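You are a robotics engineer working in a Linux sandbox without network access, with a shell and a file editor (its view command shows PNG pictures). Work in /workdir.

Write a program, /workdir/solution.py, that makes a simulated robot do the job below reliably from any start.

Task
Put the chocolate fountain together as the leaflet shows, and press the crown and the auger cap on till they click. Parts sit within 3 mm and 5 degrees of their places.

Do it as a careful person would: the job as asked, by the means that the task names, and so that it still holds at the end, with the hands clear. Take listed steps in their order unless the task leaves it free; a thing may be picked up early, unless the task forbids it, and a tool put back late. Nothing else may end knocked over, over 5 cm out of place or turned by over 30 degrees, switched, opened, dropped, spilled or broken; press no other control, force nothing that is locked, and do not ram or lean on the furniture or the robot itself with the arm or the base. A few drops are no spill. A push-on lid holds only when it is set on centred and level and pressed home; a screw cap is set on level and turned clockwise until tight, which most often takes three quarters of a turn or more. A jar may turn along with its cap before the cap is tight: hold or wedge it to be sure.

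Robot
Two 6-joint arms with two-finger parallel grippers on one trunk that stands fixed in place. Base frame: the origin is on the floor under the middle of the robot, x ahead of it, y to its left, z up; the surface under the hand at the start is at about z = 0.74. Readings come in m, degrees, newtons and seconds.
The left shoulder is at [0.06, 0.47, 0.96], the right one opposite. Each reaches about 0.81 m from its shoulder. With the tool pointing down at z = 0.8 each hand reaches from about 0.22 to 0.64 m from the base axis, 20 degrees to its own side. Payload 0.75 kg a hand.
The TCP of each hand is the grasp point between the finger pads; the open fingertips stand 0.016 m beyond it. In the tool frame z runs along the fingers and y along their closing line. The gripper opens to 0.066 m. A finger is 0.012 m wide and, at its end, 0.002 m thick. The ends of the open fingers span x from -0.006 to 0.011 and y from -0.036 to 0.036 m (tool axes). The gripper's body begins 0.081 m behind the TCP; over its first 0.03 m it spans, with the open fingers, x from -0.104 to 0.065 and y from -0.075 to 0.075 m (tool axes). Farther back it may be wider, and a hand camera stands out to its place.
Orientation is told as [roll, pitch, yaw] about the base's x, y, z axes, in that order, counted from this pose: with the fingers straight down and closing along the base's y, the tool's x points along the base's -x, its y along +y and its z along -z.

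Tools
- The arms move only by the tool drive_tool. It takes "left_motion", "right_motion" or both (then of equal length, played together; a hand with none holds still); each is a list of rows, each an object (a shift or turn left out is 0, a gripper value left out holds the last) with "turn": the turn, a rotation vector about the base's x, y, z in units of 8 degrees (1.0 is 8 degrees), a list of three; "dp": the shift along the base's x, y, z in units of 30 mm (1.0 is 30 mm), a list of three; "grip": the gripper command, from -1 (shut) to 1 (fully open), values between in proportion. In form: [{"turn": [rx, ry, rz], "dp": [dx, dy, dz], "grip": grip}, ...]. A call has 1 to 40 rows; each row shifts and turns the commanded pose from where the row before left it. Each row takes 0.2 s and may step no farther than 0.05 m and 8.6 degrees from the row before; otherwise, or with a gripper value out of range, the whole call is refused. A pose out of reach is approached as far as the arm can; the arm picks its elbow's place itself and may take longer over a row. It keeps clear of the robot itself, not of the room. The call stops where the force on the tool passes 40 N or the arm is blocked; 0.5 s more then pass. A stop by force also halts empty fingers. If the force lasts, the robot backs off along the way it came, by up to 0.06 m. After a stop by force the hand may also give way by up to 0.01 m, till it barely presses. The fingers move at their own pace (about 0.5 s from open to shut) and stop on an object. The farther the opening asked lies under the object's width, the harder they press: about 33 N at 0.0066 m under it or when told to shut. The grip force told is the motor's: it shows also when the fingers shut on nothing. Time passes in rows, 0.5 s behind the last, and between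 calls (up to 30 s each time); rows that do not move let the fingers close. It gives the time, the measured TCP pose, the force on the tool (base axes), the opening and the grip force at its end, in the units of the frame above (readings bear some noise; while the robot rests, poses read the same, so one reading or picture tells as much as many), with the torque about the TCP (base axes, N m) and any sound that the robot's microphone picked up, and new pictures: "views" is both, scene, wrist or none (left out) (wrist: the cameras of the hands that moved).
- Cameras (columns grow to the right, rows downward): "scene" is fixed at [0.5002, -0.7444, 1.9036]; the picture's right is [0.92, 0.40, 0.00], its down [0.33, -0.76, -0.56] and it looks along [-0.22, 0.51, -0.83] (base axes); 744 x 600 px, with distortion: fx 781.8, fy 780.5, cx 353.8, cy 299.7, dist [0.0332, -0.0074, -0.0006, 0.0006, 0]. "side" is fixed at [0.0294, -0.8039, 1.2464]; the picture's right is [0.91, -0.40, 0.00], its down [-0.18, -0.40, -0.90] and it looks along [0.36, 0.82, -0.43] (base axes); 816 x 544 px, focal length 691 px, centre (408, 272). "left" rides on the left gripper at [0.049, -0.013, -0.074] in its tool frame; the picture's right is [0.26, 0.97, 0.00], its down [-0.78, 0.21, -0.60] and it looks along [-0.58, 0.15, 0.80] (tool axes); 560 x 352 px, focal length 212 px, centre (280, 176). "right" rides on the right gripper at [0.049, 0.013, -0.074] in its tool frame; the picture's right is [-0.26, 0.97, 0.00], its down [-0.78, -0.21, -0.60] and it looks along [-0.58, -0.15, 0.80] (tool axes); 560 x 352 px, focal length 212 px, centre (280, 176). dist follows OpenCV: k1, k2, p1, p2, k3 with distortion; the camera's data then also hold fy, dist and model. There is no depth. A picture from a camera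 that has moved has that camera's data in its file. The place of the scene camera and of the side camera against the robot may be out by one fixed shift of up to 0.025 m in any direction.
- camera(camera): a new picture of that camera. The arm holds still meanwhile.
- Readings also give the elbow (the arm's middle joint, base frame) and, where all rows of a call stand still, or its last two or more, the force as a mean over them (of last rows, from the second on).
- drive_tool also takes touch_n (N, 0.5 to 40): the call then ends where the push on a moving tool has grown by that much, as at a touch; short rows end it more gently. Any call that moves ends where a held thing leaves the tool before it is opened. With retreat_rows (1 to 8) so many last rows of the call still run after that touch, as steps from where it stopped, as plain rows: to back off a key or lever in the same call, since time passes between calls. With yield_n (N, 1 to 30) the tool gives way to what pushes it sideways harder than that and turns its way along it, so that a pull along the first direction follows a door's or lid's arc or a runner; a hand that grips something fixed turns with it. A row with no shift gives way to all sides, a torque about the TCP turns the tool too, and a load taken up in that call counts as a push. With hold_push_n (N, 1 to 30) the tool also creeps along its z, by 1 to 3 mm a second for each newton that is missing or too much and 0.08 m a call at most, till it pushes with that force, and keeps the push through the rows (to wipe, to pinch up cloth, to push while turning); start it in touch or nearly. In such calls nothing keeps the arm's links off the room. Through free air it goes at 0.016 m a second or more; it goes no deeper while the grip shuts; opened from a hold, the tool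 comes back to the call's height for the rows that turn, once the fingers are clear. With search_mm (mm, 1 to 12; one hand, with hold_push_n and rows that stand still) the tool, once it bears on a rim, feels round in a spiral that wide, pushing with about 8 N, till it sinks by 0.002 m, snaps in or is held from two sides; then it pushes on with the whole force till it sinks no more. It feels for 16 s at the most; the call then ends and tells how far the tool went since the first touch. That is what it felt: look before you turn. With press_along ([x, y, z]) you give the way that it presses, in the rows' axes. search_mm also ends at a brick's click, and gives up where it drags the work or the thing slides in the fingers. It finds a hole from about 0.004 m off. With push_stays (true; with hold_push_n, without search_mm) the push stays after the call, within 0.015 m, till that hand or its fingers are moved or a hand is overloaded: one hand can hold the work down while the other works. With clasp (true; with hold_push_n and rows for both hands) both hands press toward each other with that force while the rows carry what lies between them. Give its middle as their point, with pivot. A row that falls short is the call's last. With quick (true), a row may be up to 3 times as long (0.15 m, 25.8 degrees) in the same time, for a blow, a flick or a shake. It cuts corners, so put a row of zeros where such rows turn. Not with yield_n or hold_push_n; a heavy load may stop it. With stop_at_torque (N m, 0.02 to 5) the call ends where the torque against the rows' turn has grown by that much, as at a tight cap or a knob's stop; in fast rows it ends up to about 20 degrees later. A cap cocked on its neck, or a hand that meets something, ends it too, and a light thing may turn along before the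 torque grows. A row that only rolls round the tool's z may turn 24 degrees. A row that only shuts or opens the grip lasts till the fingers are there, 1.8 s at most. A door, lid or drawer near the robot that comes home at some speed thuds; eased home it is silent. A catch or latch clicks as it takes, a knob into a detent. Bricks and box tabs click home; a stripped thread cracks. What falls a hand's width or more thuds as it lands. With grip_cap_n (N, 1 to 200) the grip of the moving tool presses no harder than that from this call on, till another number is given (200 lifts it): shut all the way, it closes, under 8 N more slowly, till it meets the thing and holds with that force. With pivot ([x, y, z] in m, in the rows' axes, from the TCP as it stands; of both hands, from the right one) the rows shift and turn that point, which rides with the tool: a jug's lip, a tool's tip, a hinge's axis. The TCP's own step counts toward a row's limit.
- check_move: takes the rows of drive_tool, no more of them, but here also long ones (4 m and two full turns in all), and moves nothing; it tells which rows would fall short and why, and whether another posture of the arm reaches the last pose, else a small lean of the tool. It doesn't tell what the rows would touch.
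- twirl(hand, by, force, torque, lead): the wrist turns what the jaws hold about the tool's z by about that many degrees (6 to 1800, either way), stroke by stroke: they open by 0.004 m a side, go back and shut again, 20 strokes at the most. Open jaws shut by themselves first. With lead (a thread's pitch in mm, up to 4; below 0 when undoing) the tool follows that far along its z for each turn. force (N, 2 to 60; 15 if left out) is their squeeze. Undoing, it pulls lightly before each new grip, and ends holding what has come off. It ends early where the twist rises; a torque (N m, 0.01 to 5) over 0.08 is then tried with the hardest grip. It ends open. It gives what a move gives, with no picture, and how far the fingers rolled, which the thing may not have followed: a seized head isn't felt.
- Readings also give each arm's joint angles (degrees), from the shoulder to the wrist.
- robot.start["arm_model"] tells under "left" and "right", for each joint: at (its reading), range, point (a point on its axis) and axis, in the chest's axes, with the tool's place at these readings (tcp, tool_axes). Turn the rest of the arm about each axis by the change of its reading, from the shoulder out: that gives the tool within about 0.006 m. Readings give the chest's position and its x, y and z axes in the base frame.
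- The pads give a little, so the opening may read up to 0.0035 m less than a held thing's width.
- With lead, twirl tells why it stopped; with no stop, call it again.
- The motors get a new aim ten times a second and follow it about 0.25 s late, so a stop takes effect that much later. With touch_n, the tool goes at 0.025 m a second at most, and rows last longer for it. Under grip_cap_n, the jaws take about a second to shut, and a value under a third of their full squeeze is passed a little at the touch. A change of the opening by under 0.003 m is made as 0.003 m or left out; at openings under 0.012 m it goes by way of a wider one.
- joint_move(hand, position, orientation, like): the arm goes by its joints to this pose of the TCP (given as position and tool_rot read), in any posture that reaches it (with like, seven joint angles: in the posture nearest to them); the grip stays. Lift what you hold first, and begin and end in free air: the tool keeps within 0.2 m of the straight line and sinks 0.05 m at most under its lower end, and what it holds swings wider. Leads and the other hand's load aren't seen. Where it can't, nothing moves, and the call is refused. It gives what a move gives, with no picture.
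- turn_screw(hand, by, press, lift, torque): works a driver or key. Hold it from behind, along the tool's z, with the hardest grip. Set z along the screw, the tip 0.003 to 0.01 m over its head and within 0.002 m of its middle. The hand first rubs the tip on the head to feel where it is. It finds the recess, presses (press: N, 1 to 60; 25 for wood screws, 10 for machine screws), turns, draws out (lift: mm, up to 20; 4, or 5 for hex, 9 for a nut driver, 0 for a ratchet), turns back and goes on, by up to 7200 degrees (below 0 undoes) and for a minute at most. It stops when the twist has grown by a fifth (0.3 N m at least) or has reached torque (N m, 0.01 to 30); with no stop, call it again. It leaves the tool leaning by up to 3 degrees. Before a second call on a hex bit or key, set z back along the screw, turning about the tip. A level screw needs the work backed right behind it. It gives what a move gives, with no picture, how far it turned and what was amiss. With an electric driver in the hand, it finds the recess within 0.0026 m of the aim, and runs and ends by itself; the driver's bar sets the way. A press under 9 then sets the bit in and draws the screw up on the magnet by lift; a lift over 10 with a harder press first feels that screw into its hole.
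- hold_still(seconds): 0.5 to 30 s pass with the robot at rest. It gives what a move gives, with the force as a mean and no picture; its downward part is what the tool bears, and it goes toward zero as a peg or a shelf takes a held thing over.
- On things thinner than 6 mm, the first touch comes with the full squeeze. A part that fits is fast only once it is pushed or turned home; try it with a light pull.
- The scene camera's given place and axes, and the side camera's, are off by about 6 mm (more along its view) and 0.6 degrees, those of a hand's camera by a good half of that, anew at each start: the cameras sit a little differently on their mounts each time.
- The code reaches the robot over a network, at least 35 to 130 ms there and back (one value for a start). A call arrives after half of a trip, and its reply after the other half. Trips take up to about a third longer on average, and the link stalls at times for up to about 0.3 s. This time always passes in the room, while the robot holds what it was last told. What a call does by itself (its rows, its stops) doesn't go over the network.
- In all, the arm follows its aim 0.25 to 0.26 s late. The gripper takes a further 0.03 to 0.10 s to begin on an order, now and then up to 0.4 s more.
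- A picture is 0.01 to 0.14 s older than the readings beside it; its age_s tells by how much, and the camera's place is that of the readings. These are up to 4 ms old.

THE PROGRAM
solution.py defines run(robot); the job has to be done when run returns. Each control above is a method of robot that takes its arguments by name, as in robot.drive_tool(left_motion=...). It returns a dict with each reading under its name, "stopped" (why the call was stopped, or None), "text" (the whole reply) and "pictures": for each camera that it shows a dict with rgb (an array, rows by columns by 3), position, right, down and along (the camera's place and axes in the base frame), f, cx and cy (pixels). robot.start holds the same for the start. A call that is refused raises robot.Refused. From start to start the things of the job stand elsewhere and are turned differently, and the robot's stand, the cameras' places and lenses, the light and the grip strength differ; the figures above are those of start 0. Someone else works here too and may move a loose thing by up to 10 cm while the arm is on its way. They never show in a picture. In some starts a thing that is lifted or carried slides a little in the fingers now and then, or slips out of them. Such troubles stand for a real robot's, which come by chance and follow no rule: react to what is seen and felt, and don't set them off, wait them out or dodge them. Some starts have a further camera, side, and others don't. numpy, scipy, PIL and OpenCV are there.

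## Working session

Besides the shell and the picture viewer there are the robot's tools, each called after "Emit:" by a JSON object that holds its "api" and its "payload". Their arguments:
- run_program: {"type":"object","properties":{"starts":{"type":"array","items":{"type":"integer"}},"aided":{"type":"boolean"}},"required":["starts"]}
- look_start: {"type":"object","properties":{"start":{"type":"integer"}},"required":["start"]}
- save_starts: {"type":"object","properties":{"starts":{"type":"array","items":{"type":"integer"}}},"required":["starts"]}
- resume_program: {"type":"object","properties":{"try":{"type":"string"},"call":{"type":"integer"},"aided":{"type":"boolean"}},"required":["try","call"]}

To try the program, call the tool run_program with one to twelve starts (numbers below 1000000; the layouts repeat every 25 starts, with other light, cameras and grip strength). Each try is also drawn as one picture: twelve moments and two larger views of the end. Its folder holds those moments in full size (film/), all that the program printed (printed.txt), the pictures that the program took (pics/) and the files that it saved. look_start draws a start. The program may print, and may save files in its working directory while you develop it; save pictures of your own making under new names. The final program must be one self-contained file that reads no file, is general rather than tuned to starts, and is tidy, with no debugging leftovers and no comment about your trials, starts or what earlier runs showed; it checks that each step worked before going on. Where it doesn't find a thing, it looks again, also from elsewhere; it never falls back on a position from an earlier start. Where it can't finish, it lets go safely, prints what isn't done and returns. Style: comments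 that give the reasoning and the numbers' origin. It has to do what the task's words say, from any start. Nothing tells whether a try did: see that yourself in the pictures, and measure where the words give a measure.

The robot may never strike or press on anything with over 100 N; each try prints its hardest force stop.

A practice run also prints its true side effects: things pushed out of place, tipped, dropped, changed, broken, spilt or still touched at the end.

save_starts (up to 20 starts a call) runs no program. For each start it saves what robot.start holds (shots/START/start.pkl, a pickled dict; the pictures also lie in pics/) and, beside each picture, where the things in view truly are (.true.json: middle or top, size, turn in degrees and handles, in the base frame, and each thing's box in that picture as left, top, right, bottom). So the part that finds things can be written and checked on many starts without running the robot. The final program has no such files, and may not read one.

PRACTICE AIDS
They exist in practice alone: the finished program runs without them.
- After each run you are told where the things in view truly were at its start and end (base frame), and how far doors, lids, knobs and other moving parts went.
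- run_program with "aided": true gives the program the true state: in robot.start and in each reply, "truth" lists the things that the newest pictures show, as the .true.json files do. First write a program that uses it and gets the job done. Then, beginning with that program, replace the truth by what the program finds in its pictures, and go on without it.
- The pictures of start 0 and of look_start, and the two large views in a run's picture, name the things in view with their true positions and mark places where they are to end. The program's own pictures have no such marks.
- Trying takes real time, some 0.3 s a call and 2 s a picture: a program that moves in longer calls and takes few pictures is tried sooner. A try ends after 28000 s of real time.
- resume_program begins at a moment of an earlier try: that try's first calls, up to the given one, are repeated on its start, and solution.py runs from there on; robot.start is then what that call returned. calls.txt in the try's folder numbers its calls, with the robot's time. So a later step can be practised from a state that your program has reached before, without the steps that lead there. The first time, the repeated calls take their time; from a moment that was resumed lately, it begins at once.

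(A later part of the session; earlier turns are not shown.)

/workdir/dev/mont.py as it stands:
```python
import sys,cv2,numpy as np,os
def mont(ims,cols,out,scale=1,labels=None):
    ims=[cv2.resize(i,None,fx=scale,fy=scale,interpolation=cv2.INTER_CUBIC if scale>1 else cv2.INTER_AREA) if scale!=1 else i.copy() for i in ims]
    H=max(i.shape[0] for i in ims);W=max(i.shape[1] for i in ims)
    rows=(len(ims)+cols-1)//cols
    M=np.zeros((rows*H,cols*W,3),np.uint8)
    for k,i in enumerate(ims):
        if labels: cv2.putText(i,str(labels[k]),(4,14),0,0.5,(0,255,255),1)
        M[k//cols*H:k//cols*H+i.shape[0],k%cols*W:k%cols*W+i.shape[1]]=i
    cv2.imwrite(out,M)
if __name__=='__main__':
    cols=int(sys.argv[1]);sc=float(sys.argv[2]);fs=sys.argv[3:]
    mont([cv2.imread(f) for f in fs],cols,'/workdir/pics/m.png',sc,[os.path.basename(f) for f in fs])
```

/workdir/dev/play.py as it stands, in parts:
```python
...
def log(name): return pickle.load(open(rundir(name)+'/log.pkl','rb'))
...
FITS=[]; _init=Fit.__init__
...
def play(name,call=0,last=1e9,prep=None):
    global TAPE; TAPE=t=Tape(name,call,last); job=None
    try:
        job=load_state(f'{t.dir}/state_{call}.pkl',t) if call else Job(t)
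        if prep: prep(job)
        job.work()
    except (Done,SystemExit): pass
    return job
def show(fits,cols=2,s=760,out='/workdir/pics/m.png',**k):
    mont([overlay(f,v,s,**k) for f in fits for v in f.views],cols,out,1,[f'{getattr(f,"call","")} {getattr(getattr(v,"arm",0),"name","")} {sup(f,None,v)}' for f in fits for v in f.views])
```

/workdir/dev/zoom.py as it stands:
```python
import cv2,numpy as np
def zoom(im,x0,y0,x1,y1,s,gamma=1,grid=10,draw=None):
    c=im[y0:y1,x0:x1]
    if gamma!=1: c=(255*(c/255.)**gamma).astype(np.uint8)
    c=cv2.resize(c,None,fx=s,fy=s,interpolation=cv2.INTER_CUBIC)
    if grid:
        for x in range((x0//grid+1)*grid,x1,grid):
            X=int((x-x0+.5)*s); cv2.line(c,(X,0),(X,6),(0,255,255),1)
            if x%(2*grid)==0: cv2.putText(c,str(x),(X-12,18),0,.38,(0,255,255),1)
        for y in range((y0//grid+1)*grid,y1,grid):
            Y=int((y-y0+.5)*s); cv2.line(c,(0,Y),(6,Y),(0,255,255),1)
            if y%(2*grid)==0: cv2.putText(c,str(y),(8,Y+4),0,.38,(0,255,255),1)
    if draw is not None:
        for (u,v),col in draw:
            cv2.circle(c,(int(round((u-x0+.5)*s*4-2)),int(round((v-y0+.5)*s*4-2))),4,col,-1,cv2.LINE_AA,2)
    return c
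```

```bash
cd /workdir; sed -n 251,500p src/h_job.py; cat dev/rec.py; cat dev/n.sh
```

```text
    def release(self):
        """Let go and back off along the fingers.  Gives the part's frame as it was left."""
        R, t = self.arm.pose()
        body = Frame(R @ self.held.R, t + R @ self.held.t, shape=self.held.shape)
        body.name, self.held = self.held.name, None
        self.arm.grip(open_for(body.name))
        self.arm.shift(-HOVER * R[:, 2])
        return body

    def set_down(self, grasp):
        """Stand the held part on the table; a low one that the hand can't hold upright there is left to tip flat."""
        arm, held, (tilt, _, yaw) = self.arm, self.held, grasp.attitude

        def attitude():
            return np.clip(self.level(), -0.4, [tilt + 8 * DEG, 0.4, 0]) + [0, 0, yaw]

        spot = grasp.body.t + held.shape.radius * np.sin(self.level()[0] - attitude()[0]) * UP
        self.travel(arm, spot + 0.03 * UP, attitude(), held.t)
        self.see_held(arm.look(), 2 * MM, 2 * DEG)
        arm.settle(spot + 5 * MM * UP, attitude(), held.t, 2 * MM, back=0.015 * UP)
        arm.move(spot - MM * UP, point=held.t, step=0.003, free=False)
        body = self.release()
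        self.room.loose.append(standing(body.name, np.r_[body.t[:2], self.room.base.t[2]]))

    def put_back(self):
        """Stand the held part where it came from, or else on a free spot."""
        room, held = self.room, self.held
        body = standing(held.name, np.r_[self.grasp.body.t[:2], room.base.t[2]])
        spots = [body.t] * (not room.on_fountain(self.grasp.body)) + free_spots(room, body)
        height = max(8 * MM, (PAD - held.t) @ held.R[:, 2])
        for tilt, body.t in product(np.linspace(self.level()[0], 0, 4), spots):
            grasp = best_grasp(room, [body], [(self.arm, height, tilt, 0)])
            if grasp:
                return self.set_down(grasp)
        raise Trouble(f"there is no place to put the {held.name} down")

    # --- fitting a part

    def on_axis(self, step, z):
        """The place on the axis of the step's guide at this height (mm)."""
        guide = self.room.base if step.guide is None else self.room.mounted[step.guide]
        R, t = guide.world()
        return t + R[:, 2] * (self.room.base.t[2] + z * MM - t[2])

    def foot(self):
        """The height of the held part's foot over the table, in mm."""
        return (self.arm.where(self.held.t)[2] - self.room.base.t[2]) / MM

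    def level(self):
        """The hand's attitude at which the held part is upright."""
        return np.array(upright(self.held.R[:, 2]))

    def centre(self, step, z, aside, above=3 * MM):
        """Bring the held part upright and onto the axis at this height."""
        self.arm.settle(self.on_axis(step, z), self.level(), self.held.t, aside, above)

    def thread(self, step):
        """Carry the part over its guide and get it on."""
        if lowering(self.room, self.arm, step, self.level(), self.held.t)[3] <= 0:
            raise Trouble(f"the {step.name} sits too far askew in the hand")
        self.travel(self.arm, self.on_axis(step, step.over + 12), self.level(), self.held.t)
        self.watch(step, self.held.t)
        self.measure(2 * MM, 2 * DEG)
        if step.over > step.mouth:
            self.centre(step, step.over + 5, 2 * MM)
        # Each move ends about a millimetre off, and the bores have no more play than that.  So the
        # part is tried a little (mm) beyond the axis, short of it and to either side, until it slips on.
        for beyond, left in ((0, 0), (0, 0), (1, 0), (-1, 0), (0, 0.8), (0, -0.8), (2, 0), (-2, 0)):
            self.centre(step, step.mouth + 6, 2.5 * MM)   # out of touch, for the guide gives way to a touch
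            self.measure()
            (self.hook if step.guide == 2 else self.dip)(step, beyond, left)
            if self.foot() < step.mouth - 2.5:
                return
        raise Trouble(f"the {step.name} doesn't go on")

    def near_mouth(self, step, beyond, left, over):
        """The place so many mm from the mouth of the step's guide, as seen from the working arm."""
        outward = unit((self.room.base.t - self.arm.shoulder) * [1, 1, 0])
        return self.on_axis(step, step.mouth + over) + (beyond * outward + left * np.cross(UP, outward)) * MM

    def dip(self, step, beyond, left):
        """Lower the part a little; if it lands on the guide's end, the soft arm presses with no more than 3 N."""
        self.arm.settle(self.near_mouth(step, beyond, left, 4), self.level(), self.held.t, 0.7 * MM)
        self.arm.move(self.near_mouth(step, beyond, left, -7), point=self.held.t, step=0.004, free=False)

    def hook(self, step, beyond, left):
        """Put a ring onto the tower, on which it has only 0.4 mm of play.

        The ring leans to the left and dips its low side past the tower's edge.
        Moved to the right, it takes the tower's top along in its hollow, as
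        the tower stands loosely.  Set upright then, it is bound to be centred.
        """
        level = self.level()
        leaning = leant(level)
        # At a quarter of the height that the lean gives its high side, the ring reaches round without resting on top.
        over = SHAPES["tower"].rz[4, 0] / MM * np.sin(level[0]) * np.sin(level[1] - leaning[1]) / 4
        self.arm.settle(self.near_mouth(step, beyond, left + 4, over), leaning, self.held.t, 1.5 * MM, 0.9 * MM)
        for aside, z, share in ((-4.5, over + 0.5, 1), (-3.5, -3.5, 0.2), (0, -7, 0)):
            self.arm.move(self.near_mouth(step, beyond, left + aside, z), level + share * (leaning - level),
                          self.held.t, step=0.003, free=False)

    def lower(self, step):
        """Let the part down to its seat in short stages; where it sticks, centre it anew."""
        stalls = 0
        while self.foot() > step.seat + 1.5 and stalls < 4:
            before = self.foot()
            goal = max(before - 12, step.seat - 5)
            self.arm.move(self.on_axis(step, goal), self.level(), self.held.t, 0.007, free=False)
            if self.foot() < step.seat + 1.5:
                break
            if before - self.foot() > 0.4 * (before - goal):
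                self.arm.learn()
                continue
            stalls += 1
            self.measure()
            if self.foot() < step.seat + 2.5:
                break
            if stalls < 4:
                self.centre(step, self.foot() + 3, 0.7 * MM, 2 * MM)
        if self.foot() > max(step.mouth - 8, step.seat + 2.5):
            raise Trouble(f"the {step.name} sticks at the top")

    def find_on_guide(self, step, body, views):
        """Put a part that has left the hand where the views show it.  Gives the share of its edges seen."""
        fountain, tried = self.room.fountain(), []
        level = rot_z(np.arctan2(body.R[1, 0] - body.R[0, 1], body.R[0, 0] + body.R[1, 1]))
        left_at = max(step.seat, (body.t[2] - self.room.base.t[2]) / MM)
        # Mostly it is on its seat or has stuck on the way down.  If it fell, it may hang aslant on the
        # guide's end, or lie on the bowl's floor.  Each pose: height, axes, and how far aside to search.
        sliding = [(z, level, 2) for z in np.arange(step.seat, left_at + 8, 10)]
        leans = [lean for lean in across(48 * DEG, 12 * DEG) if np.linalg.norm(lean) < 51 * DEG]
        fallen = [(z, rot(lean) @ level, 14) for z in {step.mouth, max(step.seat, step.mouth - 12)} for lean in leans]
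        fallen += [(66, level, 56)] * (step.name == "bearing")
        for poses, grain, reaches in ((sliding, MM, (3, 2, 1.5)), (fallen, 2 * MM, (4, 4, 3, 2, 1.5))):
            for z, body.R, aside in poses:
                body.t = self.on_axis(step, z)
                shifts = across(aside * MM, grain) + lattice((UP, 6 * MM, grain))[:, None]
                align(views, body, fountain, shifts.reshape(-1, 3))
                leeway(body, grain, 3 * MM, 3 * DEG * grain / MM)
                fit = Fit(views, [body], fountain, reaches)
                tried.append((fit.merit(), fit.support()[1], body.R, body.t))
            _, share, body.R, body.t = max(tried, key=lambda t: t[0])
            if share > 0.52:
                break
        return share

    def inspect(self, step, body):
        """Look for a part that is in no hand.  On its seat it counts as mounted, elsewhere on the fountain as loose."""
        room, views = self.room, self.look_both()
        if self.find_on_guide(step, body, views) < 0.4:
            return
        body.parent, body.t = room.base, body.t - room.base.t
        leeway(body, MM, 3 * MM, 3 * DEG)
        self.observe(views, [body])
        if body.t[2] > (step.seat + 3.5) * MM or np.hypot(*body.t[:2]) > 4 * MM or body.R[2, 2] < np.cos(8 * DEG):
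            room.take_off(body)
        else:   # on its seat it is upright and centred but for its play
            body.R, body.t = rot_z(np.arctan2(body.R[1, 0], body.R[0, 0])), step.seat * MM * UP
            leeway(body, 0.3 * MM, 0.3 * MM, 0.15 * DEG)
            room.mounted.append(body)

    def search_fountain(self, step):
        """Look from both sides for a part that has got lost on the way, for it may have fallen onto the fountain."""
        for self.arm in self.arms:
            self.watch(step)
        self.observe(self.look_both())
        self.inspect(step, standing(step.name, self.on_axis(step, step.mouth)))

    def press(self, step):
        """Press the topmost part home with the nearer arm's empty hand; in a grip it would slide before it clicked."""
        how = PRESSES[step.name]
        arm = min(self.arms, key=lambda arm: np.linalg.norm(arm.shoulder - self.room.base.t))
        if arm is not self.arm:
            self.park(self.arm)
            self.arm = arm
        top, over = step.seat + how.height, self.on_axis(step, step.over + 28)
        # The more upright the fingers, the less the wrist gives.
        attitudes = np.radians([[tilt, 0, 0] for tilt in how.tilts])
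        attitude = max(attitudes, key=lambda attitude: backward(arm.shoulder, over + 0.01 * UP, attitude, how.point)[1])
        self.travel(arm, over, attitude, how.point, how.opening * MM)
        self.watch(step, how.point)
        self.observe(self.look_both())
        arm.settle(self.on_axis(step, top + 4), attitude, how.point, MM)
        arm.move(self.on_axis(step, top - 4), point=how.point, step=0.004, free=False)
        arm.push(how.point, 42)
        arm.move(over, point=how.point, step=0.012)
        if not self.rig.clicked:
            if step.name == "cap":   # once it has missed its catch, it clicks only when put on anew
                self.room.take_off(self.room.mounted.pop())
            raise Trouble(f"the {step.name} doesn't click")

    # --- the whole job

    def advance(self):
        """Do what is left of the next step."""
        step = STEPS[self.done]
        needed = sum(later.name == step.name for later in STEPS[len(self.room.mounted):])
        if self.grasp and sum(body.name == step.name for body in self.room.loose) < needed:
            self.search_fountain(step)
        if len(self.room.mounted) == self.done:
            self.fetch(step)
            self.thread(step)
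            self.lower(step)
            self.inspect(step, self.release())
        if len(self.room.mounted) == self.done:
            raise Trouble(f"the {step.name} is not on its seat")
        self.grasp = None
        if step.name in PRESSES and not self.rig.clicked:
            self.press(step)
        self.done, self.rig.clicked = self.done + 1, False

    def recover(self):
        """Get the hands clear and empty."""
        if self.held and not self.still_held():
            self.release()
        for arm in (self.idle(), self.arm):
            self.withdraw(arm)
        if self.held:
            self.put_back()
            self.park(self.arm)

    def work(self):
        """Do the steps in turn.  After any trouble, begin the step anew with a look over the table."""
        troubles = 0
        while self.done < len(STEPS) and troubles < 8:
            try:
                if troubles or not self.base_seen:
                    self.recover()
                    self.survey()
                self.advance()
                troubles = 0
            except Trouble as trouble:
                print(f"Step {self.done + 1}: {trouble}.")
                troubles += 1
        if self.done < len(STEPS):
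            with suppress(Trouble):
                self.recover()
            print("Not done: " + ", ".join(step.name for step in STEPS[self.done:]) + ".")
        for arm in self.arms:
            with suppress(Trouble):
                self.park(arm)


def run(robot):
    Job(robot).work()


# ---- development only ----
import pickle as _pk, time as _time, traceback as _tb, os as _os, sys as _sys
RESUME = None
_G = globals()
def _ids():
    d = {'shape:' + k: v for k, v in SHAPES.items()}
    d.update({'finger:%d%d' % (s, i): FINGER_BLOCKS[s][i] for s in (-1, 1) for i in (0, 1)})
    d.update({'class:' + k: v for k, v in _G.items() if isinstance(v, type) and v.__module__ == Frame.__module__})
    return d
def save_state(job, path):
    ids = {id(v): k for k, v in _ids().items()}; ids[id(job.rig.robot)] = 'robot'
    class P(_pk.Pickler):
        def persistent_id(s, o): return ids.get(id(o)) or ('none' if isinstance(o, (View, Fit)) else None)
        def reducer_override(s, o):
            if id(type(o)) in ids: return (object.__new__, (type(o),), o.__dict__) if hasattr(o, '__dict__') and not isinstance(o, tuple) else (type(o), tuple(o))
            return NotImplemented
    pics = job.rig.reading.pop('pictures', None)
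    with open(path, 'wb') as f: P(f).dump(job)
    job.rig.reading['pictures'] = pics
def load_state(path, robot):
    ids = _ids(); ids['robot'] = robot; ids['none'] = None
    class U(_pk.Unpickler):
        def persistent_load(s, k): return ids[k]
    with open(path, 'rb') as f: return U(f).load()
def checkpoint(job):
    r = job.rig.robot
    if isinstance(r, Rec):
        n = len(r.log) - 1 + r.first; save_state(job, 'state_%d.pkl' % n)
class Rec:
    def __init__(s, robot):
        s.r = robot; s.start = robot.start; s.Refused = robot.Refused; s.log = [('start', {}, s.pack(robot.start))]; s.first = 0
    def pack(s, r):
        r = dict(r)
        if r.get('pictures'): r['pictures'] = {k: dict(p, rgb=cv2.imencode('.png', np.asarray(p['rgb']))[1]) for k, p in r['pictures'].items()}
        return r
    def __getattr__(s, n):
        def f(**k):
            r = getattr(s.r, n)(**k); s.log.append((n, k, s.pack(r))); return r
        return f
    def save(s): _pk.dump(s.log, open('log.pkl', 'wb'))
_main = run
def run(robot):
    r = Rec(robot)
    try:
        if RESUME:
            r.first = RESUME[1]; load_state('/workdir/runs/%s/state_%d.pkl' % RESUME, r).work()
        else: _main(r)
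    except (Exception, SystemExit): _tb.print_exc()
    finally: r.save()

# ---- notes ----
_NAME={'fountain base':'base','auger bearing':'bearing','fountain auger':'auger','fountain tower':'tower','tier spacer':'spacer','fountain crown':'crown','auger cap':'cap'}
_notes=[None]; _last={}
def note(*a,end='\n'):
    if _notes[0] is None: _notes[0]=open(_os.environ.get('NOTES','notes.txt'),'w')
    print(*a,file=_notes[0],flush=True,end=end)
def mm(v): return np.round(np.asarray(v)*1e3,1).tolist()
def lean(R): return np.round(R[:2,2]/DEG,1).tolist()
def sup(f,bodies=None,view=None):
    M=[m for m in f.matches if m['body'] in (bodies or f.bodies) and view in (None,m['view'])]
    n=sum(len(m['rest']) for m in M); return '%.2f/%d'%(sum((m['clear']*np.exp(-(m['rest']/.8)**2)).sum() for m in M)/max(n,1),n)
def _true(job,name): return [t for t in job.rig.reading.get('truth',[]) if _NAME.get(t['name'],t['name'])==name]
def _rel(job,name,near):
    T=_true(job,name); B=_true(job,'base')
    if B: _last['base']=B[0]['centre']
    if not T or 'base' not in _last: return ''
    t=min(T,key=lambda t:np.linalg.norm(np.subtract(t['centre'],near)))
    return 'true %s tilt %s'%(mm(np.subtract(t['centre'],_last['base'])+[0,0,.051-SHAPES[name].height/2]),t.get('tilt'))
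def _wrap(cls,name,before=None,after=None):
    f=getattr(cls,name)
    def g(s,*a,**k):
        c=before(s,*a,**k) if before else None
        r=f(s,*a,**k)
        if after: after(s,c,r,*a,**k)
        return r
    setattr(cls,name,g)
def _calls(job): r=job.rig.robot; return len(r.log)-1+r.first if isinstance(r,Rec) else r.i+r.first
_wrap(Fit,'__init__',None,lambda s,c,r,*a,**k:_last.__setitem__('fit',s))
_wrap(Job,'advance',lambda s:(checkpoint(s),note('== [call %d] t=%.0f'%(_calls(s),s.rig.reading['time_s']),STEPS[s.done].name)))
_wrap(Job,'press',lambda s,step:(checkpoint(s),note('-- press [call %d]'%_calls(s))))
_wrap(Job,'recover',lambda s:(note('-- recover [call %d]'%_calls(s))))
_wrap(Job,'locate',None,lambda s,c,r,views,names:note('  locate',r,len(views),'views',sup(_last['fit']),'base',mm(s.room.base.t),[(b.name[:3],round(float(getattr(b,'merit',0)),2)) for b in s.room.loose],'offsets',np.round([a.offset/DEG for a in s.arms],1).tolist()))
_wrap(Job,'pick',lambda s,g:(note('  pick',g.body.name,g.arm.name,mm(g.height),np.degrees(g.attitude).round().tolist(),'room',mm(g.clearance),'at',mm(g.body.t)),_last.__setitem__('pick',(g.body,g.body.t))))
_wrap(Job,'set_down',lambda s,g:note('  set down at',mm(g.body.t)))
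def _settle_before(s,target,att,point,within,*a,**k):
    p=_last.pop('pick',None)
    if p: note('  hover moved',mm(p[0].t-p[1]),sup(_last['fit']))
    return len(s.rig.robot.log) if isinstance(s.rig.robot,Rec) else 0
_wrap(Arm,'settle',_settle_before,lambda s,c,r,target,att,point,*a,**k:note('    settle z %.0f x%d'%((target[2]-TABLE)*1e3,len(s.rig.robot.log)-c if c else 0),mm(s.where(point)-target)))
def _move_after(s,c,r,target,attitude=None,point=TCP,step=0,**k):
    if k.get('free') is False: note('    down z %.0f'%((target[2]-TABLE)*1e3),mm(s.where(point)-target),'F',s.rig.reading[s.name+'_force'])
_wrap(Arm,'move',None,_move_after)
_wrap(Job,'see_held',lambda s,*a:(s.held.R,s.held.t),lambda s,c,r,view,*a:note('  in hand',mm(s.held.t-c[1]),'turn',np.round(rotvec(s.held.R@c[0].T)/DEG,1).tolist(),'%.2f'%r,'w',mm(s.arm.opening())))
def _obs_after(s,c,f,views,more=()):
    txt=''
    for b in more:
        R,t=b.world(); txt+=' %s %s %s '%(mm(t-s.room.base.t),lean(R),_rel(s,b.name,t+b.shape.middle))+' '.join(sup(f,[b],v) for v in views)
    note('  see',txt,'| fountain',*[sup(f,s.room.fountain(),v) for v in views],'inn',*[mm(v.tool.offset()[:3]) for v in views])
_wrap(Job,'observe',None,_obs_after)
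_wrap(Job,'inspect',lambda s,*a:note('  released'))
_wrap(Job,'find_on_guide',None,lambda s,c,r,step,b,v:note('  on guide %.2f'%r,mm(b.t-s.room.base.t),lean(b.R)))
_wrap(Job,'thread',lambda s,step:note('    lowering gap',mm(lowering(s.room,s.arm,step,s.level(),s.held.t)[3]),np.degrees(s.level()).round().tolist()))
def _push_before(s,point,most): _last['push']=(s.where(point),s.joints(),point,np.array(s.rig.reading[s.name+'_force']))
_wrap(Arm,'push',_push_before,lambda s,*a:_last.pop('push',None))
def _drive_after(s,c,r,*a,**k):
    if 'push' in _last:
        p,q,point,F=_last['push']; o=unit((p-s.shoulder)*[1,1,0]); B=np.c_[o,np.cross(UP,o),UP]
        note('    push',mm((s.where(point)-p)@B),'dq',np.round((s.joints()-q)/DEG,1).tolist(),'F',np.round(np.array(s.rig.reading[s.name+'_force'])@B).tolist(),s.rig.clicked)
_wrap(Arm,'drive',None,_drive_after)
def _call_after(s,c,r,tool,**k):
    if r.get('stopped') or r.get('heard'): note('  !!',tool,r.get('stopped'),r.get('heard'))
_wrap(Rig,'call',None,_call_after)
_ti=Trouble.__init__
def _trouble(s,m): _ti(s,m); _last.pop('push',None); _last.pop('pick',None); note('  TROUBLE',m,sup(_last['fit']) if 'fit' in _last else '')
Trouble.__init__=_trouble
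_route=Room.route
def _r(s,*a,**k):
    r=_route(s,*a,**k)
    if r[1]<.015: note('    tight route',mm(r[1]))
    return r
Room.route=_r


for _n in ('dip','hook'): _wrap(Job,_n,None,lambda s,c,r,step,*a:note('  DIP',step.name,s.arm.name,np.round(a,1).tolist(),'%.1f'%(s.foot()-step.mouth)))
#!/bin/sh
# n.sh run [from-pattern]: compact notes
grep -v "in hand" /workdir/runs/$1/notes.txt | sed -e 's/| fountain.*//' -e 's/stopped in row.*limit/FORCE/' -e 's/(the readings.*//' | cut -c1-150 | sed -n "/${2:-.}/,\$p"
```

```bash
cd /workdir; sh dev/n.sh 029_start104 tower | head -40; echo; sh dev/n.sh 029_start105 "medium" | head -50; echo; sh dev/n.sh 029_start111 | head -20; cat dev/play.py; cat dev/stat.py
```

```text
  pick tower left 110.0 [50.0, 0.0, 0.0] room 38.8 at [469.8, 354.3, 740.0]
  hover moved [1.1, -2.6, 1.8] 0.76/135
    settle z 117 x1 [1.3, -0.8, 0.1]
    down z 112 [0.1, -2.0, 1.0] F [-3.1, 0.2, 3.8]
  set down at [310.0, 140.0, 740.0]
    settle z 5 x1 [-0.2, 0.0, -1.0]
    down z -1 [1.5, -1.8, 4.2] F [1.0, 0.1, 6.3]
  pick bearing left 8.0 [40.0, 0.0, 30.0] room 9.0 at [550.9, 270.6, 740.0]
  hover moved [6.9, 0.6, 1.4] 0.71/74
    settle z 15 x1 [1.0, -0.8, 1.2]
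    down z 9 [-0.2, -2.1, 1.9] F [-8.7, 2.4, 8.4]
    lowering gap 11.0 [40.0, 1.0, 0.0]
  see  [-4.9, 3.0, 109.6] [1.4, -0.8] true [-5.0, 4.0, 109.0] tilt 0 0.67/96 0.68/18 
    settle z 108 x1 [1.4, 1.0, -0.6]
  see  [1.1, 0.8, 107.3] [-0.1, -0.1] true [1.0, 1.0, 106.0] tilt 1 0.63/97 0.68/17 
    settle z 106 x2 [0.3, 0.3, 0.1]
    down z 95 [-0.3, -0.1, 0.5] F [2.3, -1.1, 3.3]
  DIP bearing left [0, 0] -6.5
    down z 83 [-0.1, -0.5, -0.4] F [0.9, 0.0, 2.7]
    down z 73 [0.8, -1.2, 5.5] F [-4.2, 3.1, 9.2]
  released
  on guide 0.66 [0.6, -0.7, 78.0] [-0.8, 0.7]
  see  [0.4, -0.7, 77.6] [-1.0, 0.8] true [1.0, 0.0, 78.0] tilt 0 0.65/71 0.76/42 
== [call 101] t=158 auger
  pick auger left 120.0 [40.0, 0.0, 15.0] room 26.4 at [475.8, 155.7, 740.0]
  hover moved [-0.2, 1.3, 0.5] 0.52/220
    settle z 126 x1 [1.1, 0.4, 0.0]
    down z 121 [-0.5, 0.8, -1.1] F [-4.5, 2.7, 2.2]
    lowering gap 60.0 [42.0, 2.0, 0.0]
  see  [4.1, -3.0, 110.8] [-1.3, 0.5] true [2.0, -1.0, 111.0] tilt 2 0.67/239 0.67/262 
    settle z 108 x1 [1.7, 1.3, -0.3]
  see  [1.1, 1.5, 107.3] [0.2, 0.1] true [2.0, 3.0, 107.0] tilt 0 0.67/238 0.67/261 
    settle z 106 x4 [0.1, -0.2, 0.1]
    down z 95 [-0.4, -0.6, -0.1] F [-0.1, 0.0, 2.2]
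  DIP auger left [0, 0] -7.1
    down z 83 [0.4, -2.0, 2.7] F [-0.5, 0.0, 4.6]
  released
  on guide 0.64 [0.1, -1.0, 86.2] [0.1, 0.0]
  see  [0.1, -0.8, 86.2] [0.1, 0.0] true [1.0, 0.0, 86.0] tilt 0 0.67/211 0.73/268 
== [call 126] t=203 tower

== [call 318] t=500 medium tier
  pick medium tier right 26.0 [25.0, 0.0, -90.0] room 29.3 at [270.9, -516.1, 740.0]
  hover moved [-1.5, 2.9, -1.9] 0.32/258
    settle z 31 x1 [0.2, 0.2, 0.0]
    down z 24 [0.7, 0.2, -0.1] F [0.8, 1.2, 4.2]
    lowering gap 8.0 [26.0, 1.0, 0.0]
    tight route -1000.0
  TROUBLE the right hand has no free way 0.76/301
-- recover [call 327]
  set down at [270.0, -400.0, 740.0]
    settle z 5 x1 [1.0, 0.6, 0.4]
    down z -1 [-0.1, 0.9, 0.8] F [0.5, -0.4, 5.7]
    tight route -1000.0
  TROUBLE the right hand has no free way 0.67/302
-- recover [call 339]
  locate True 14 views 0.70/5312 base [373.3, -145.8, 740.2] [('sma', 0.75), ('cro', 0.68), ('med', 0.67), ('spa', 0.58), ('cap', 0.73)] offsets [[-0.
== [call 378] t=594 medium tier
  pick medium tier right 26.0 [25.0, 0.0, 75.0] room 26.1 at [269.2, -398.7, 740.0]
  hover moved [0.4, -1.5, -0.8] 0.69/261
    settle z 32 x1 [1.2, -1.1, -0.5]
    down z 25 [2.5, -0.1, 0.9] F [-3.1, -1.0, 4.6]
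    lowering gap 8.0 [25.0, 2.0, 0.0]
  see  [-0.5, 1.4, 271.9] [0.5, 0.0] true [-1.0, 1.0, 272.0] tilt 1 0.72/300 0.47/115 
    settle z 269 x1 [-0.2, 1.0, -0.3]
    settle z 240 x1 [-0.1, -0.2, -1.5]
  see  [-1.3, -1.3, 238.3] [0.4, 0.0] true [-1.0, -1.0, 238.0] tilt 1 0.74/302 0.50/141 
    settle z 236 x1 [-0.2, -0.3, 0.3]
    down z 236 [-1.0, 0.5, -2.5] F [-0.9, 0.3, 0.8]
    down z 231 [0.2, 2.4, 1.6] F [-4.4, -3.9, -1.4]
    down z 227 [0.7, 0.6, -0.4] F [0.9, -0.2, 2.7]
  DIP medium tier right [0, 0] -7.4
    down z 215 [0.3, -0.2, 0.7] F [0.0, 0.3, 3.4]
    down z 204 [0.8, 0.1, 0.4] F [1.0, -0.3, 2.0]
    down z 192 [-0.0, 0.0, -0.3] F [0.5, 0.1, 3.7]
    down z 180 [-0.1, -0.6, 0.1] F [1.1, 1.5, 2.7]
    down z 168 [0.3, -0.5, -0.9] F [0.6, 0.5, 3.6]
    down z 155 [0.2, -0.5, 0.0] F [0.6, 0.3, 2.9]
    down z 143 [2.1, 1.1, 4.9] F [-0.1, 0.6, 9.2]
  released
  on guide 0.61 [0.5, -0.2, 147.5] [-0.4, 0.4]
  see  [0.4, 0.1, 147.4] [-0.1, 1.2] true [1.0, 0.0, 148.0] tilt 0 0.65/211 0.61/127 
== [call 409] t=655 spacer
  pick spacer left 8.5 [30.0, 0.0, 0.0] room 21.3 at [308.9, 239.0, 740.0]
  hover moved [-0.8, -2.7, -2.1] 0.31/208
    settle z 13 x1 [0.1, -0.3, -0.7]
    down z 6 [-0.4, 0.2, 0.2] F [-6.3, 6.0, 11.5]
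  set down at [390.0, 220.0, 740.0]
    settle z 5 x5 [3.5, -0.1, 0.0]
    down z -1 [3.4, -0.1, 0.4] F [-1.4, 1.1, 2.9]
  pick spacer left 8.5 [50.0, 0.0, 0.0] room 12.5 at [393.4, 219.9, 740.2]

-- recover [call 0]
  locate True 14 views 0.65/8410 base [490.2, 46.5, 740.3] [('lar', 0.77), ('med', 0.74), ('spa', 0.72), ('cro', 0.72), ('spa', 0.71), ('cap', 0.68), 
  locate True 26 views 0.68/14916 base [487.2, 45.8, 740.0] [('bea', 0.78), ('med', 0.77), ('lar', 0.77), ('spa', 0.76), ('spa', 0.74), ('cro', 0.72),
== [call 66] t=90 bearing
  pick bearing left 8.0 [35.0, 0.0, 0.0] room 28.7 at [330.4, 197.6, 740.0]
  hover moved [1.5, -1.4, -1.9] 0.70/80
    settle z 12 x2 [0.9, 0.2, 0.4]
    down z 6 [-1.2, 2.8, 3.9] F [-15.9, 13.7, 28.0]
  !! drive_tool FORCE at 40 N 
  TROUBLE the left arm was stopped (FORCE at 40 N 
-- recover [call 76]
  locate True 14 views 0.68/8757 base [486.9, 45.4, 740.1] [('sma', 0.78), ('bea', 0.77), ('lar', 0.77), ('cro', 0.73), ('cap', 0.71), ('tow', 0.71), 
== [call 121] t=168 bearing
  pick bearing left 8.0 [35.0, 0.0, 0.0] room 34.3 at [336.5, 201.8, 740.0]
  hover moved [1.4, -1.7, -1.3] 0.76/78
    settle z 13 x1 [0.4, -0.2, 0.8]
    down z 7 [-0.5, 0.2, 2.0] F [-11.3, 9.3, 18.2]
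    lowering gap 16.6 [36.0, 1.0, 0.0]
  see  [-0.5, 1.2, 112.1] [0.2, -0.2] true [-1.0, 1.0, 111.0] tilt 0 0.73/95 0.66/20 
    settle z 108 x1 [0.6, 0.9, -2.1]
"""offline replay of the present build against a logged try: play(run, call) -> job, with FITS collected"""
import sys,glob,pickle,json,os
sys.path.insert(0,'/workdir/dev')
os.environ.setdefault('NOTES','/tmp/notes.txt')
exec(compile(open(os.environ.get('SOL','/workdir/solution.py')).read(),'solution.py','exec'))
from zoom import zoom
from mont import mont
np.set_printoptions(suppress=True,linewidth=200)
def bgr(v): return (v.rgb[:,:,::-1]*255).astype(np.uint8)
def overlay(fit,view,s=3,box=None,gamma=.8,bodies=None,pad=12):
    d=[];P=[]
    for m in fit.matches:
        if m['view'] is view and (bodies is None or m['body'] in bodies):
            ok=m['clear']*np.exp(-(m.get('rest',m['offset'])/.8)**2); px=m['pixels']
            d+=[(p,(0,255,0) if o>.5 else (0,255,255) if o>.15 else (0,0,255)) for p,o in zip(px,ok)]; P.append(px)
    if box is None:
        if not P: return bgr(view)
        P=np.vstack(P); box=np.r_[np.maximum(P.min(0)-pad,0),np.minimum(P.max(0)+pad,view.size)].astype(int)
    if s>20: s=min(8,s/max(box[2]-box[0],box[3]-box[1]))
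    return zoom(bgr(view),*box,s,gamma,0,d)
def unpack(r):
    r=dict(r)
    if r.get('pictures'): r['pictures']={k:dict(p,rgb=cv2.imdecode(p['rgb'],1)) for k,p in r['pictures'].items()}
    return r
class Done(BaseException): pass
def rundir(name): return sorted(glob.glob(f'/workdir/runs/{name}*' if '_' not in name else f'/workdir/runs/{name}'))[-1]
def log(name): return pickle.load(open(rundir(name)+'/log.pkl','rb'))
class Tape:
    Refused=RuntimeError
    def __init__(s,name,call=0,last=1e9):
        s.dir=rundir(name); s.L=log(name); first=min([int(f.split('_')[-1][:-4]) for f in glob.glob(s.dir+'/state_*.pkl')]+[1e9]) if 'RESUME = (' in open(s.dir+'/solution.py').read() else 0
        s.first=first; s.i=call-first; s.start=unpack(s.L[0][2]); s.last=last-first
    def __getattr__(s,n):
        def f(**k):
            if s.i+1>=len(s.L) or s.i>=s.last: raise Done
            if n!='camera':
                if s.L[s.i+1][0]=='camera': return {'stopped':None,'text':'',**{a:b for l in s.L[max(0,s.i-3):s.i+1] for a,b in l[2].items() if a!='pictures'}}
                s.i+=1; return unpack(s.L[s.i][2])
            r={}
            while True:
                s.i+=1
                if s.i>=len(s.L): raise Done
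                r.update(s.L[s.i][2])
                if s.L[s.i][0]=='camera' and s.L[s.i][1]==k: return unpack(r)
        return f
FITS=[]; _init=Fit.__init__
def _hook(self,*a,**k):
    _init(self,*a,**k); FITS.append(self)
    if 'TAPE' in globals(): self.call=TAPE.i+TAPE.first
Fit.__init__=_hook
def play(name,call=0,last=1e9,prep=None):
    global TAPE; TAPE=t=Tape(name,call,last); job=None
    try:
        job=load_state(f'{t.dir}/state_{call}.pkl',t) if call else Job(t)
        if prep: prep(job)
        job.work()
    except (Done,SystemExit): pass
    return job
def show(fits,cols=2,s=760,out='/workdir/pics/m.png',**k):
    mont([overlay(f,v,s,**k) for f in fits for v in f.views],cols,out,1,[f'{getattr(f,"call","")} {getattr(getattr(v,"arm",0),"name","")} {sup(f,None,v)}' for f in fits for v in f.views])
import sys,glob,re,collections
dirs=sorted(d for a in sys.argv[1:] for d in glob.glob(f'/workdir/runs/{a}*'))
ring=collections.defaultdict(lambda:[0,0])
for d in dirs:
    out=[];cur=None;L=open(d+'/notes.txt').read().split('\n');tr=[]
    for l in L:
        if l.startswith('== '):
            nm=re.sub(r'.*t=\d+ ','',l)
            if not cur or cur[0]!=nm: cur=[nm,0,0,'']; out.append(cur)
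        if 'DIP' in l:
            cur[1]+=1; cur[3]=re.search(r' (left|right) ',l).group(1)[0]
            m=re.search(r'\) (\([\d., ]+\)) (-?[\d.]+)',l)
            if m: k=(m.group(1)); ring[k][0]+=float(m.group(2))<-2.5; ring[k][1]+=1
        if 'TROUBLE' in l: cur and cur.__setitem__(2,cur[2]+1)
    snaps=[re.search(r'F \[.*, (-?[\d.]+)\]',L[i+1]) for i,l in enumerate(L) if 'snap' in l]
    print(d.split('/')[-1],' '.join(f'{c[0][:3]}{c[3]}:{c[1]}'+'!'*c[2] for c in out),'snaps',[s and s.group(1) for s in snaps])
print({k:tuple(v) for k,v in sorted(ring.items())})
```

```bash
cd /workdir; sh dev/n.sh 029_start104 "t=203 tower" | head -40; grep -n "truth\|true" runs/029_start104/printed.txt | head; ls runs/029_start104 | head -30; cat dev/hov3.py
```

```text
== [call 126] t=203 tower
  pick tower left 110.0 [45.0, 0.0, 0.0] room 35.6 at [311.5, 138.2, 740.0]
  hover moved [12.9, -1.8, 0.4] 0.34/163
    settle z 116 x9 [0.3, 0.0, 0.5]
    down z 110 [-0.0, 0.0, 0.2] F [-2.9, 3.3, 3.7]
    lowering gap 5.800000190734863 [31.0, -3.0, 0.0]
    tight route -1000.0
  TROUBLE the left hand has no free way 0.31/53
-- recover [call 147]
  set down at [324.4, 136.3, 740.0]
    settle z 5 x1 [-0.9, -1.4, -1.0]
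    down z -1 [-0.9, -2.0, 2.2] F [0.7, 0.1, 5.0]
  locate True 14 views 0.69/8500 base [448.6, 40.4, 740.0] [('sma', 0.79), ('med', 0.79), ('lar', 0.79), ('cro', 0.76), ('cap', 0.76), ('spa', 0.59), 
== [call 193] t=293 tower
  pick tower left 110.0 [45.0, 0.0, 0.0] room 35.6 at [307.2, 145.6, 740.0]
  hover moved [8.6, 1.5, 2.1] 0.21/168
    settle z 117 x9 [1.0, 0.3, 0.2]
    down z 112 [0.9, 0.3, 0.3] F [-3.6, 3.2, 3.5]
    lowering gap 8.0 [45.0, 2.0, 0.0]
  see  [-1.2, 2.2, 274.0] [-0.0, -0.4] true [0.0, 1.0, 272.0] tilt 0 0.77/129 0.81/130 
    settle z 269 x1 [-0.5, -0.7, -0.7]
    settle z 226 x1 [0.3, -0.4, -2.6]
  see  [0.3, -0.4, 222.5] [-0.2, 0.0] true [1.0, 0.0, 221.0] tilt 0 0.72/130 0.64/167 
    settle z 224 x2 [0.4, -0.5, 1.8]
    down z 213 [-0.3, 0.2, 0.0] F [0.8, -0.3, 2.1]
  DIP tower left [0, 0] -7.0
    down z 201 [-0.6, 0.1, 0.4] F [-0.8, 0.1, 2.0]
    down z 189 [-0.5, -0.5, 0.4] F [-0.9, 0.0, 1.1]
    down z 178 [-1.2, -0.3, -0.9] F [-0.2, 0.0, 1.9]
    down z 165 [-1.4, -0.5, -1.2] F [1.2, 0.3, 1.9]
    down z 152 [-1.6, -1.7, 0.1] F [-0.2, -0.5, 1.6]
    down z 140 [-2.4, -1.3, 0.3] F [-0.6, -0.2, 1.8]
    down z 128 [-1.8, -1.7, -0.2] F [-0.4, -0.5, 2.4]
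    down z 116 [-0.6, -0.9, 0.3] F [0.6, 0.2, 1.5]
    down z 104 [-0.5, -1.5, 0.7] F [0.8, 0.0, 3.0]
    down z 93 [-0.9, -1.5, -0.1] F [1.4, -0.4, 3.0]
    down z 81 [-1.7, -0.7, -1.3] F [0.7, -0.8, 2.3]
    down z 68 [-1.1, -1.1, 1.0] F [0.6, -1.5, 2.3]
    down z 61 [1.0, -4.0, 6.2] F [0.4, 1.6, 7.1]
  released
calls.txt
film
film.png
log.pkl
notes.txt
pics
printed.txt
solution.py
state_101.pkl
state_126.pkl
state_193.pkl
state_243.pkl
state_289.pkl
state_330.pkl
state_371.pkl
state_38.pkl
state_400.pkl
state_440.pkl
state_493.pkl
state_510.pkl
state_543.pkl
import sys,os,time,collections
exec(open('/workdir/dev/hov2.py').read().split("if __name__")[0])
def refs():
    out=[]
    for f in sorted(glob.glob('/tmp/hov/*.pkl')):
        for p in pickle.load(open(f,'rb')):
            if p['bt'][2]>.76 or 'fit_t' not in p: continue
            p['run']=f[9:-4]
            if 'hand' in p:
                Fit.DEPTH_DOUBT=.003; w=mk(p['hand']); best=None
                for dz in (0,-8,8,-16):
                    h=fr(p['name'],p['hR'],p['ht']+dz*MM*UP); h.parent=w.tool; loosen(h,4*MM,3*DEG)
                    F=Fit([w],[h],[],(8,6,4,3,2,1.5))
                    if best is None or F.support()[1]>best[0]+.03: best=F.support()[1],(h.t+p['h']*h.R[:,2])-(p['ht']+p['h']*p['hR'][:,2])
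                p['hs']=best[0]; p['ref']=p['fit_t']+p['hover']['R']@best[1]
            out.append(p)
    return out
if not os.path.exists('/tmp/hovref.pkl'): pickle.dump(refs(),open('/tmp/hovref.pkl','wb'))
P=pickle.load(open('/tmp/hovref.pkl','rb'))
def old(v,b,others):
    Fit.DEPTH_DOUBT=.03
    align([v],b,others,across(21*MM,1.4*MM)); b.expect([5*MM,5*MM,MM,.3*DEG,.3*DEG,.5 if isinstance(b.shape,Screw) else 1e-4])
    return Fit([v],[b],others,(4,3,2,1.5)).support()[1]
def new(zs,dd,blur=2.0,tilt=.5,rises=(0,-6,6)):
  def f(v,b,others):
    Fit.DEPTH_DOUBT=dd/b.shape.bound*MM
    R,t,tried=b.R,b.t,[]
    for rise,half in product(rises,(7*MM,21*MM)):
        b.R,b.t=R,t+rise*MM*UP
        align([v],b,others,across(half,half/(7 if half<.01 else 14)),blur)
        b.t0=None
        b.expect([8*MM,8*MM,zs*MM,tilt*DEG,tilt*DEG,.5 if isinstance(b.shape,Screw) else 1e-4]); b.t0[2]=t[2]
        sh=Fit([v],[b],others,(4,3,2,1.5,1.5)).support()[1]
        tried.append((sh-2*np.linalg.norm(b.t-t),sh,b.R,b.t))
    _,sh,b.R,b.t=max(tried,key=lambda t:t[0]); return sh
  return f
def ev(label,f):
    E=collections.defaultdict(list); bad=[]; t0=time.time()
    for p in P:
        v=mk(p['hover']); others=[fr(*o) for o in p['others']]; b=fr(p['name'],p['bR'],p['bt'])
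        sh=f(v,b,others)
        if 'ref' in p and p['hs']>.45:
            e=(b.t+p['h']*b.R[:,2]-p['ref']-p['h']*UP)@p['hover']['R']/MM; E[p['name']].append(e)
            if np.hypot(e[0],e[2])>5 or abs(e[1])>4 or sh<.4: bad.append((p['run'],p['name'],e.round(1).tolist(),round(sh,2)))
        else: bad.append((p['run'],p['name'],'noref',((b.t-p['bt'])/MM).round(1).tolist(),round(sh,2)))
    print('==',label,'%.2fs'%((time.time()-t0)/len(P)))
    for k,e in E.items(): print('  %-12s'%k,len(e),'median',np.median(e,0).round(1),'mad',(1.48*np.median(abs(e-np.median(e,0)),0)).round(1),'max',np.abs(e).max(0).round(1))
    for b in bad: print('    ',*b)
if __name__=='__main__':
    for a in sys.argv[1:]: ev(a,eval(a))
```

```bash
cd /workdir; sed -n 126,147p runs/029_start104/calls.txt | cut -c1-220; grep -A8 "t=203 tower" runs/029_start104/notes.txt | cut -c1-200
cat > /tmp/a.py <<'E'
import sys; sys.path.insert(0,'/workdir/dev')
exec(open('/workdir/dev/play.py').read())
L=log('029_start104')
for i in range(126,148):
    n,k,r=L[i]
    print(i,n,r.get('left_joint angles'),r.get('left_position'),r.get('left_force'),[ (t['centre'],t.get('tilt')) for t in r.get('truth',[]) if 'tower' in t['name']])
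job=play('029_start104',126,147)
print(len(FITS))
show([FITS[i] for i in (0,1,2,3,4,5)]+FITS[-1:],cols=4,s=480)
E
python /tmp/a.py
```

```text
126 203.4 s camera
127 210.6 s drive_tool
128 214.4 s drive_tool
129 215.4 s joint_move
130 216.3 s joint_move
131 216.5 s camera
132 217.5 s joint_move
133 218.4 s joint_move
134 219.3 s joint_move
135 220.2 s joint_move
136 221.0 s joint_move
137 221.9 s joint_move
138 222.8 s joint_move
139 223.6 s joint_move
140 224.5 s joint_move
141 225.5 s drive_tool
142 227.0 s drive_tool
143 227.9 s joint_move
144 228.8 s joint_move
145 229.6 s joint_move
146 230.5 s joint_move
147 230.7 s camera
== [call 126] t=203 tower
  pick tower left 110.0 [45.0, 0.0, 0.0] room 35.6 at [311.5, 138.2, 740.0]
  hover moved [12.9, -1.8, 0.4] 0.34/163
    settle z 116 x9 [0.3, 0.0, 0.5]
    down z 110 [-0.0, 0.0, 0.2] F [-2.9, 3.3, 3.7]
  in hand [-10.8, 1.7, 6.7] turn [-0.1, -13.9, 1.0] 0.42 w 31.9
    lowering gap 5.800000190734863 [31.0, -3.0, 0.0]
    tight route -1000.0
  TROUBLE the left hand has no free way 0.31/53
126 camera None None None [([0.305, 0.144, 0.824], 0)]
127 drive_tool [46.7, 13.9, 0.0, 94.9, 1.7, 33.0, -2.2] [0.4267, 0.0767, 0.9836] [4.8, -3.5, -1.8] [([0.305, 0.144, 0.824], 0)]
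128 drive_tool [51.9, -10.9, 0.0, 138.5, 3.3, 9.9, -2.9] [0.2895, 0.1739, 0.9356] [0.2, 0.4, 2.6] [([0.305, 0.144, 0.824], 0)]
129 joint_move [51.8, -7.1, 0.0, 140.4, 7.4, 4.2, -7.3] [0.2906, 0.174, 0.9125] [0.3, 0.4, 3.1] [([0.305, 0.144, 0.824], 0)]
130 joint_move [51.7, -2.8, 0.0, 142.0, 6.7, -1.5, -6.3] [0.2932, 0.1755, 0.8881] [0.2, 0.2, 2.9] [([0.305, 0.144, 0.824], 0)]
131 camera None None None [([0.305, 0.144, 0.824], 0)]
132 joint_move [51.5, -3.7, 0.0, 142.7, 3.0, -1.7, -2.8] [0.292, 0.1786, 0.89] [3.8, -5.2, -3.8] [([0.305, 0.144, 0.824], 0)]
133 joint_move [50.9, -1.2, 0.0, 141.5, 0.0, -3.1, 0.2] [0.3002, 0.1744, 0.8839] [-1.9, 3.4, 2.0] [([0.305, 0.144, 0.824], 0)]
134 joint_move [50.8, 1.4, 0.0, 140.0, -3.4, -4.2, 3.4] [0.3057, 0.1672, 0.8776] [-2.8, 3.9, 2.9] [([0.305, 0.144, 0.824], 0)]
135 joint_move [50.6, 4.0, 0.0, 138.4, -3.3, -5.4, 3.2] [0.3127, 0.1602, 0.8717] [-3.1, 4.0, 2.6] [([0.305, 0.144, 0.824], 0)]
136 joint_move [50.6, 4.1, 0.0, 138.2, 1.3, -5.3, -1.1] [0.3146, 0.1605, 0.8716] [-2.2, 4.7, 1.7] [([0.305, 0.144, 0.824], 0)]
137 joint_move [50.6, 4.9, 0.0, 137.8, 2.4, -5.6, -2.3] [0.3162, 0.159, 0.8689] [-3.7, 3.4, 3.3] [([0.305, 0.144, 0.824], 0)]
138 joint_move [50.7, 5.8, 0.0, 137.4, 2.7, -6.1, -2.4] [0.3174, 0.1569, 0.8661] [-3.1, 3.8, 2.6] [([0.305, 0.144, 0.824], 0)]
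139 joint_move [50.7, 6.7, 0.0, 136.8, 1.8, -6.5, -1.7] [0.3192, 0.1543, 0.8638] [-3.3, 2.0, 3.0] [([0.305, 0.144, 0.824], 0)]
140 joint_move [50.7, 7.4, 0.0, 136.5, 2.0, -6.8, -1.8] [0.3209, 0.1526, 0.8614] [-2.3, 3.5, 2.3] [([0.305, 0.144, 0.824], 0)]
141 drive_tool [50.7, 9.1, 0.0, 135.5, 1.5, -7.5, -1.5] [0.324, 0.1485, 0.8558] [-2.9, 3.3, 3.7] [([0.305, 0.144, 0.824], 0)]
142 drive_tool [50.6, 9.2, 0.0, 135.3, -0.7, -7.5, 0.6] [0.3246, 0.1475, 0.8563] [-2.8, 3.7, 0.3] [([0.31, 0.148, 0.825], 3)]
143 joint_move [50.7, 7.4, 0.0, 134.9, 1.6, -4.7, -1.3] [0.3238, 0.1488, 0.865] [2.2, -2.5, -6.2] [([0.309, 0.15, 0.834], 3)]
144 joint_move [50.9, 5.7, 0.0, 134.9, 2.1, -3.3, -1.7] [0.3223, 0.1483, 0.8739] [0.0, -0.7, -8.2] [([0.309, 0.151, 0.842], 3)]
145 joint_move [50.8, 4.1, 0.0, 134.4, 4.7, -1.2, -4.1] [0.3228, 0.1488, 0.8837] [0.2, -0.5, -7.9] [([0.313, 0.154, 0.852], 3)]
146 joint_move [50.5, 2.4, 0.0, 133.8, 3.9, 1.1, -3.3] [0.3236, 0.149, 0.8941] [0.5, -2.1, -7.8] [([0.312, 0.152, 0.863], 4)]
147 camera None None None [([0.312, 0.152, 0.863], 4)]
Step 3: the left hand has no free way.
61
```

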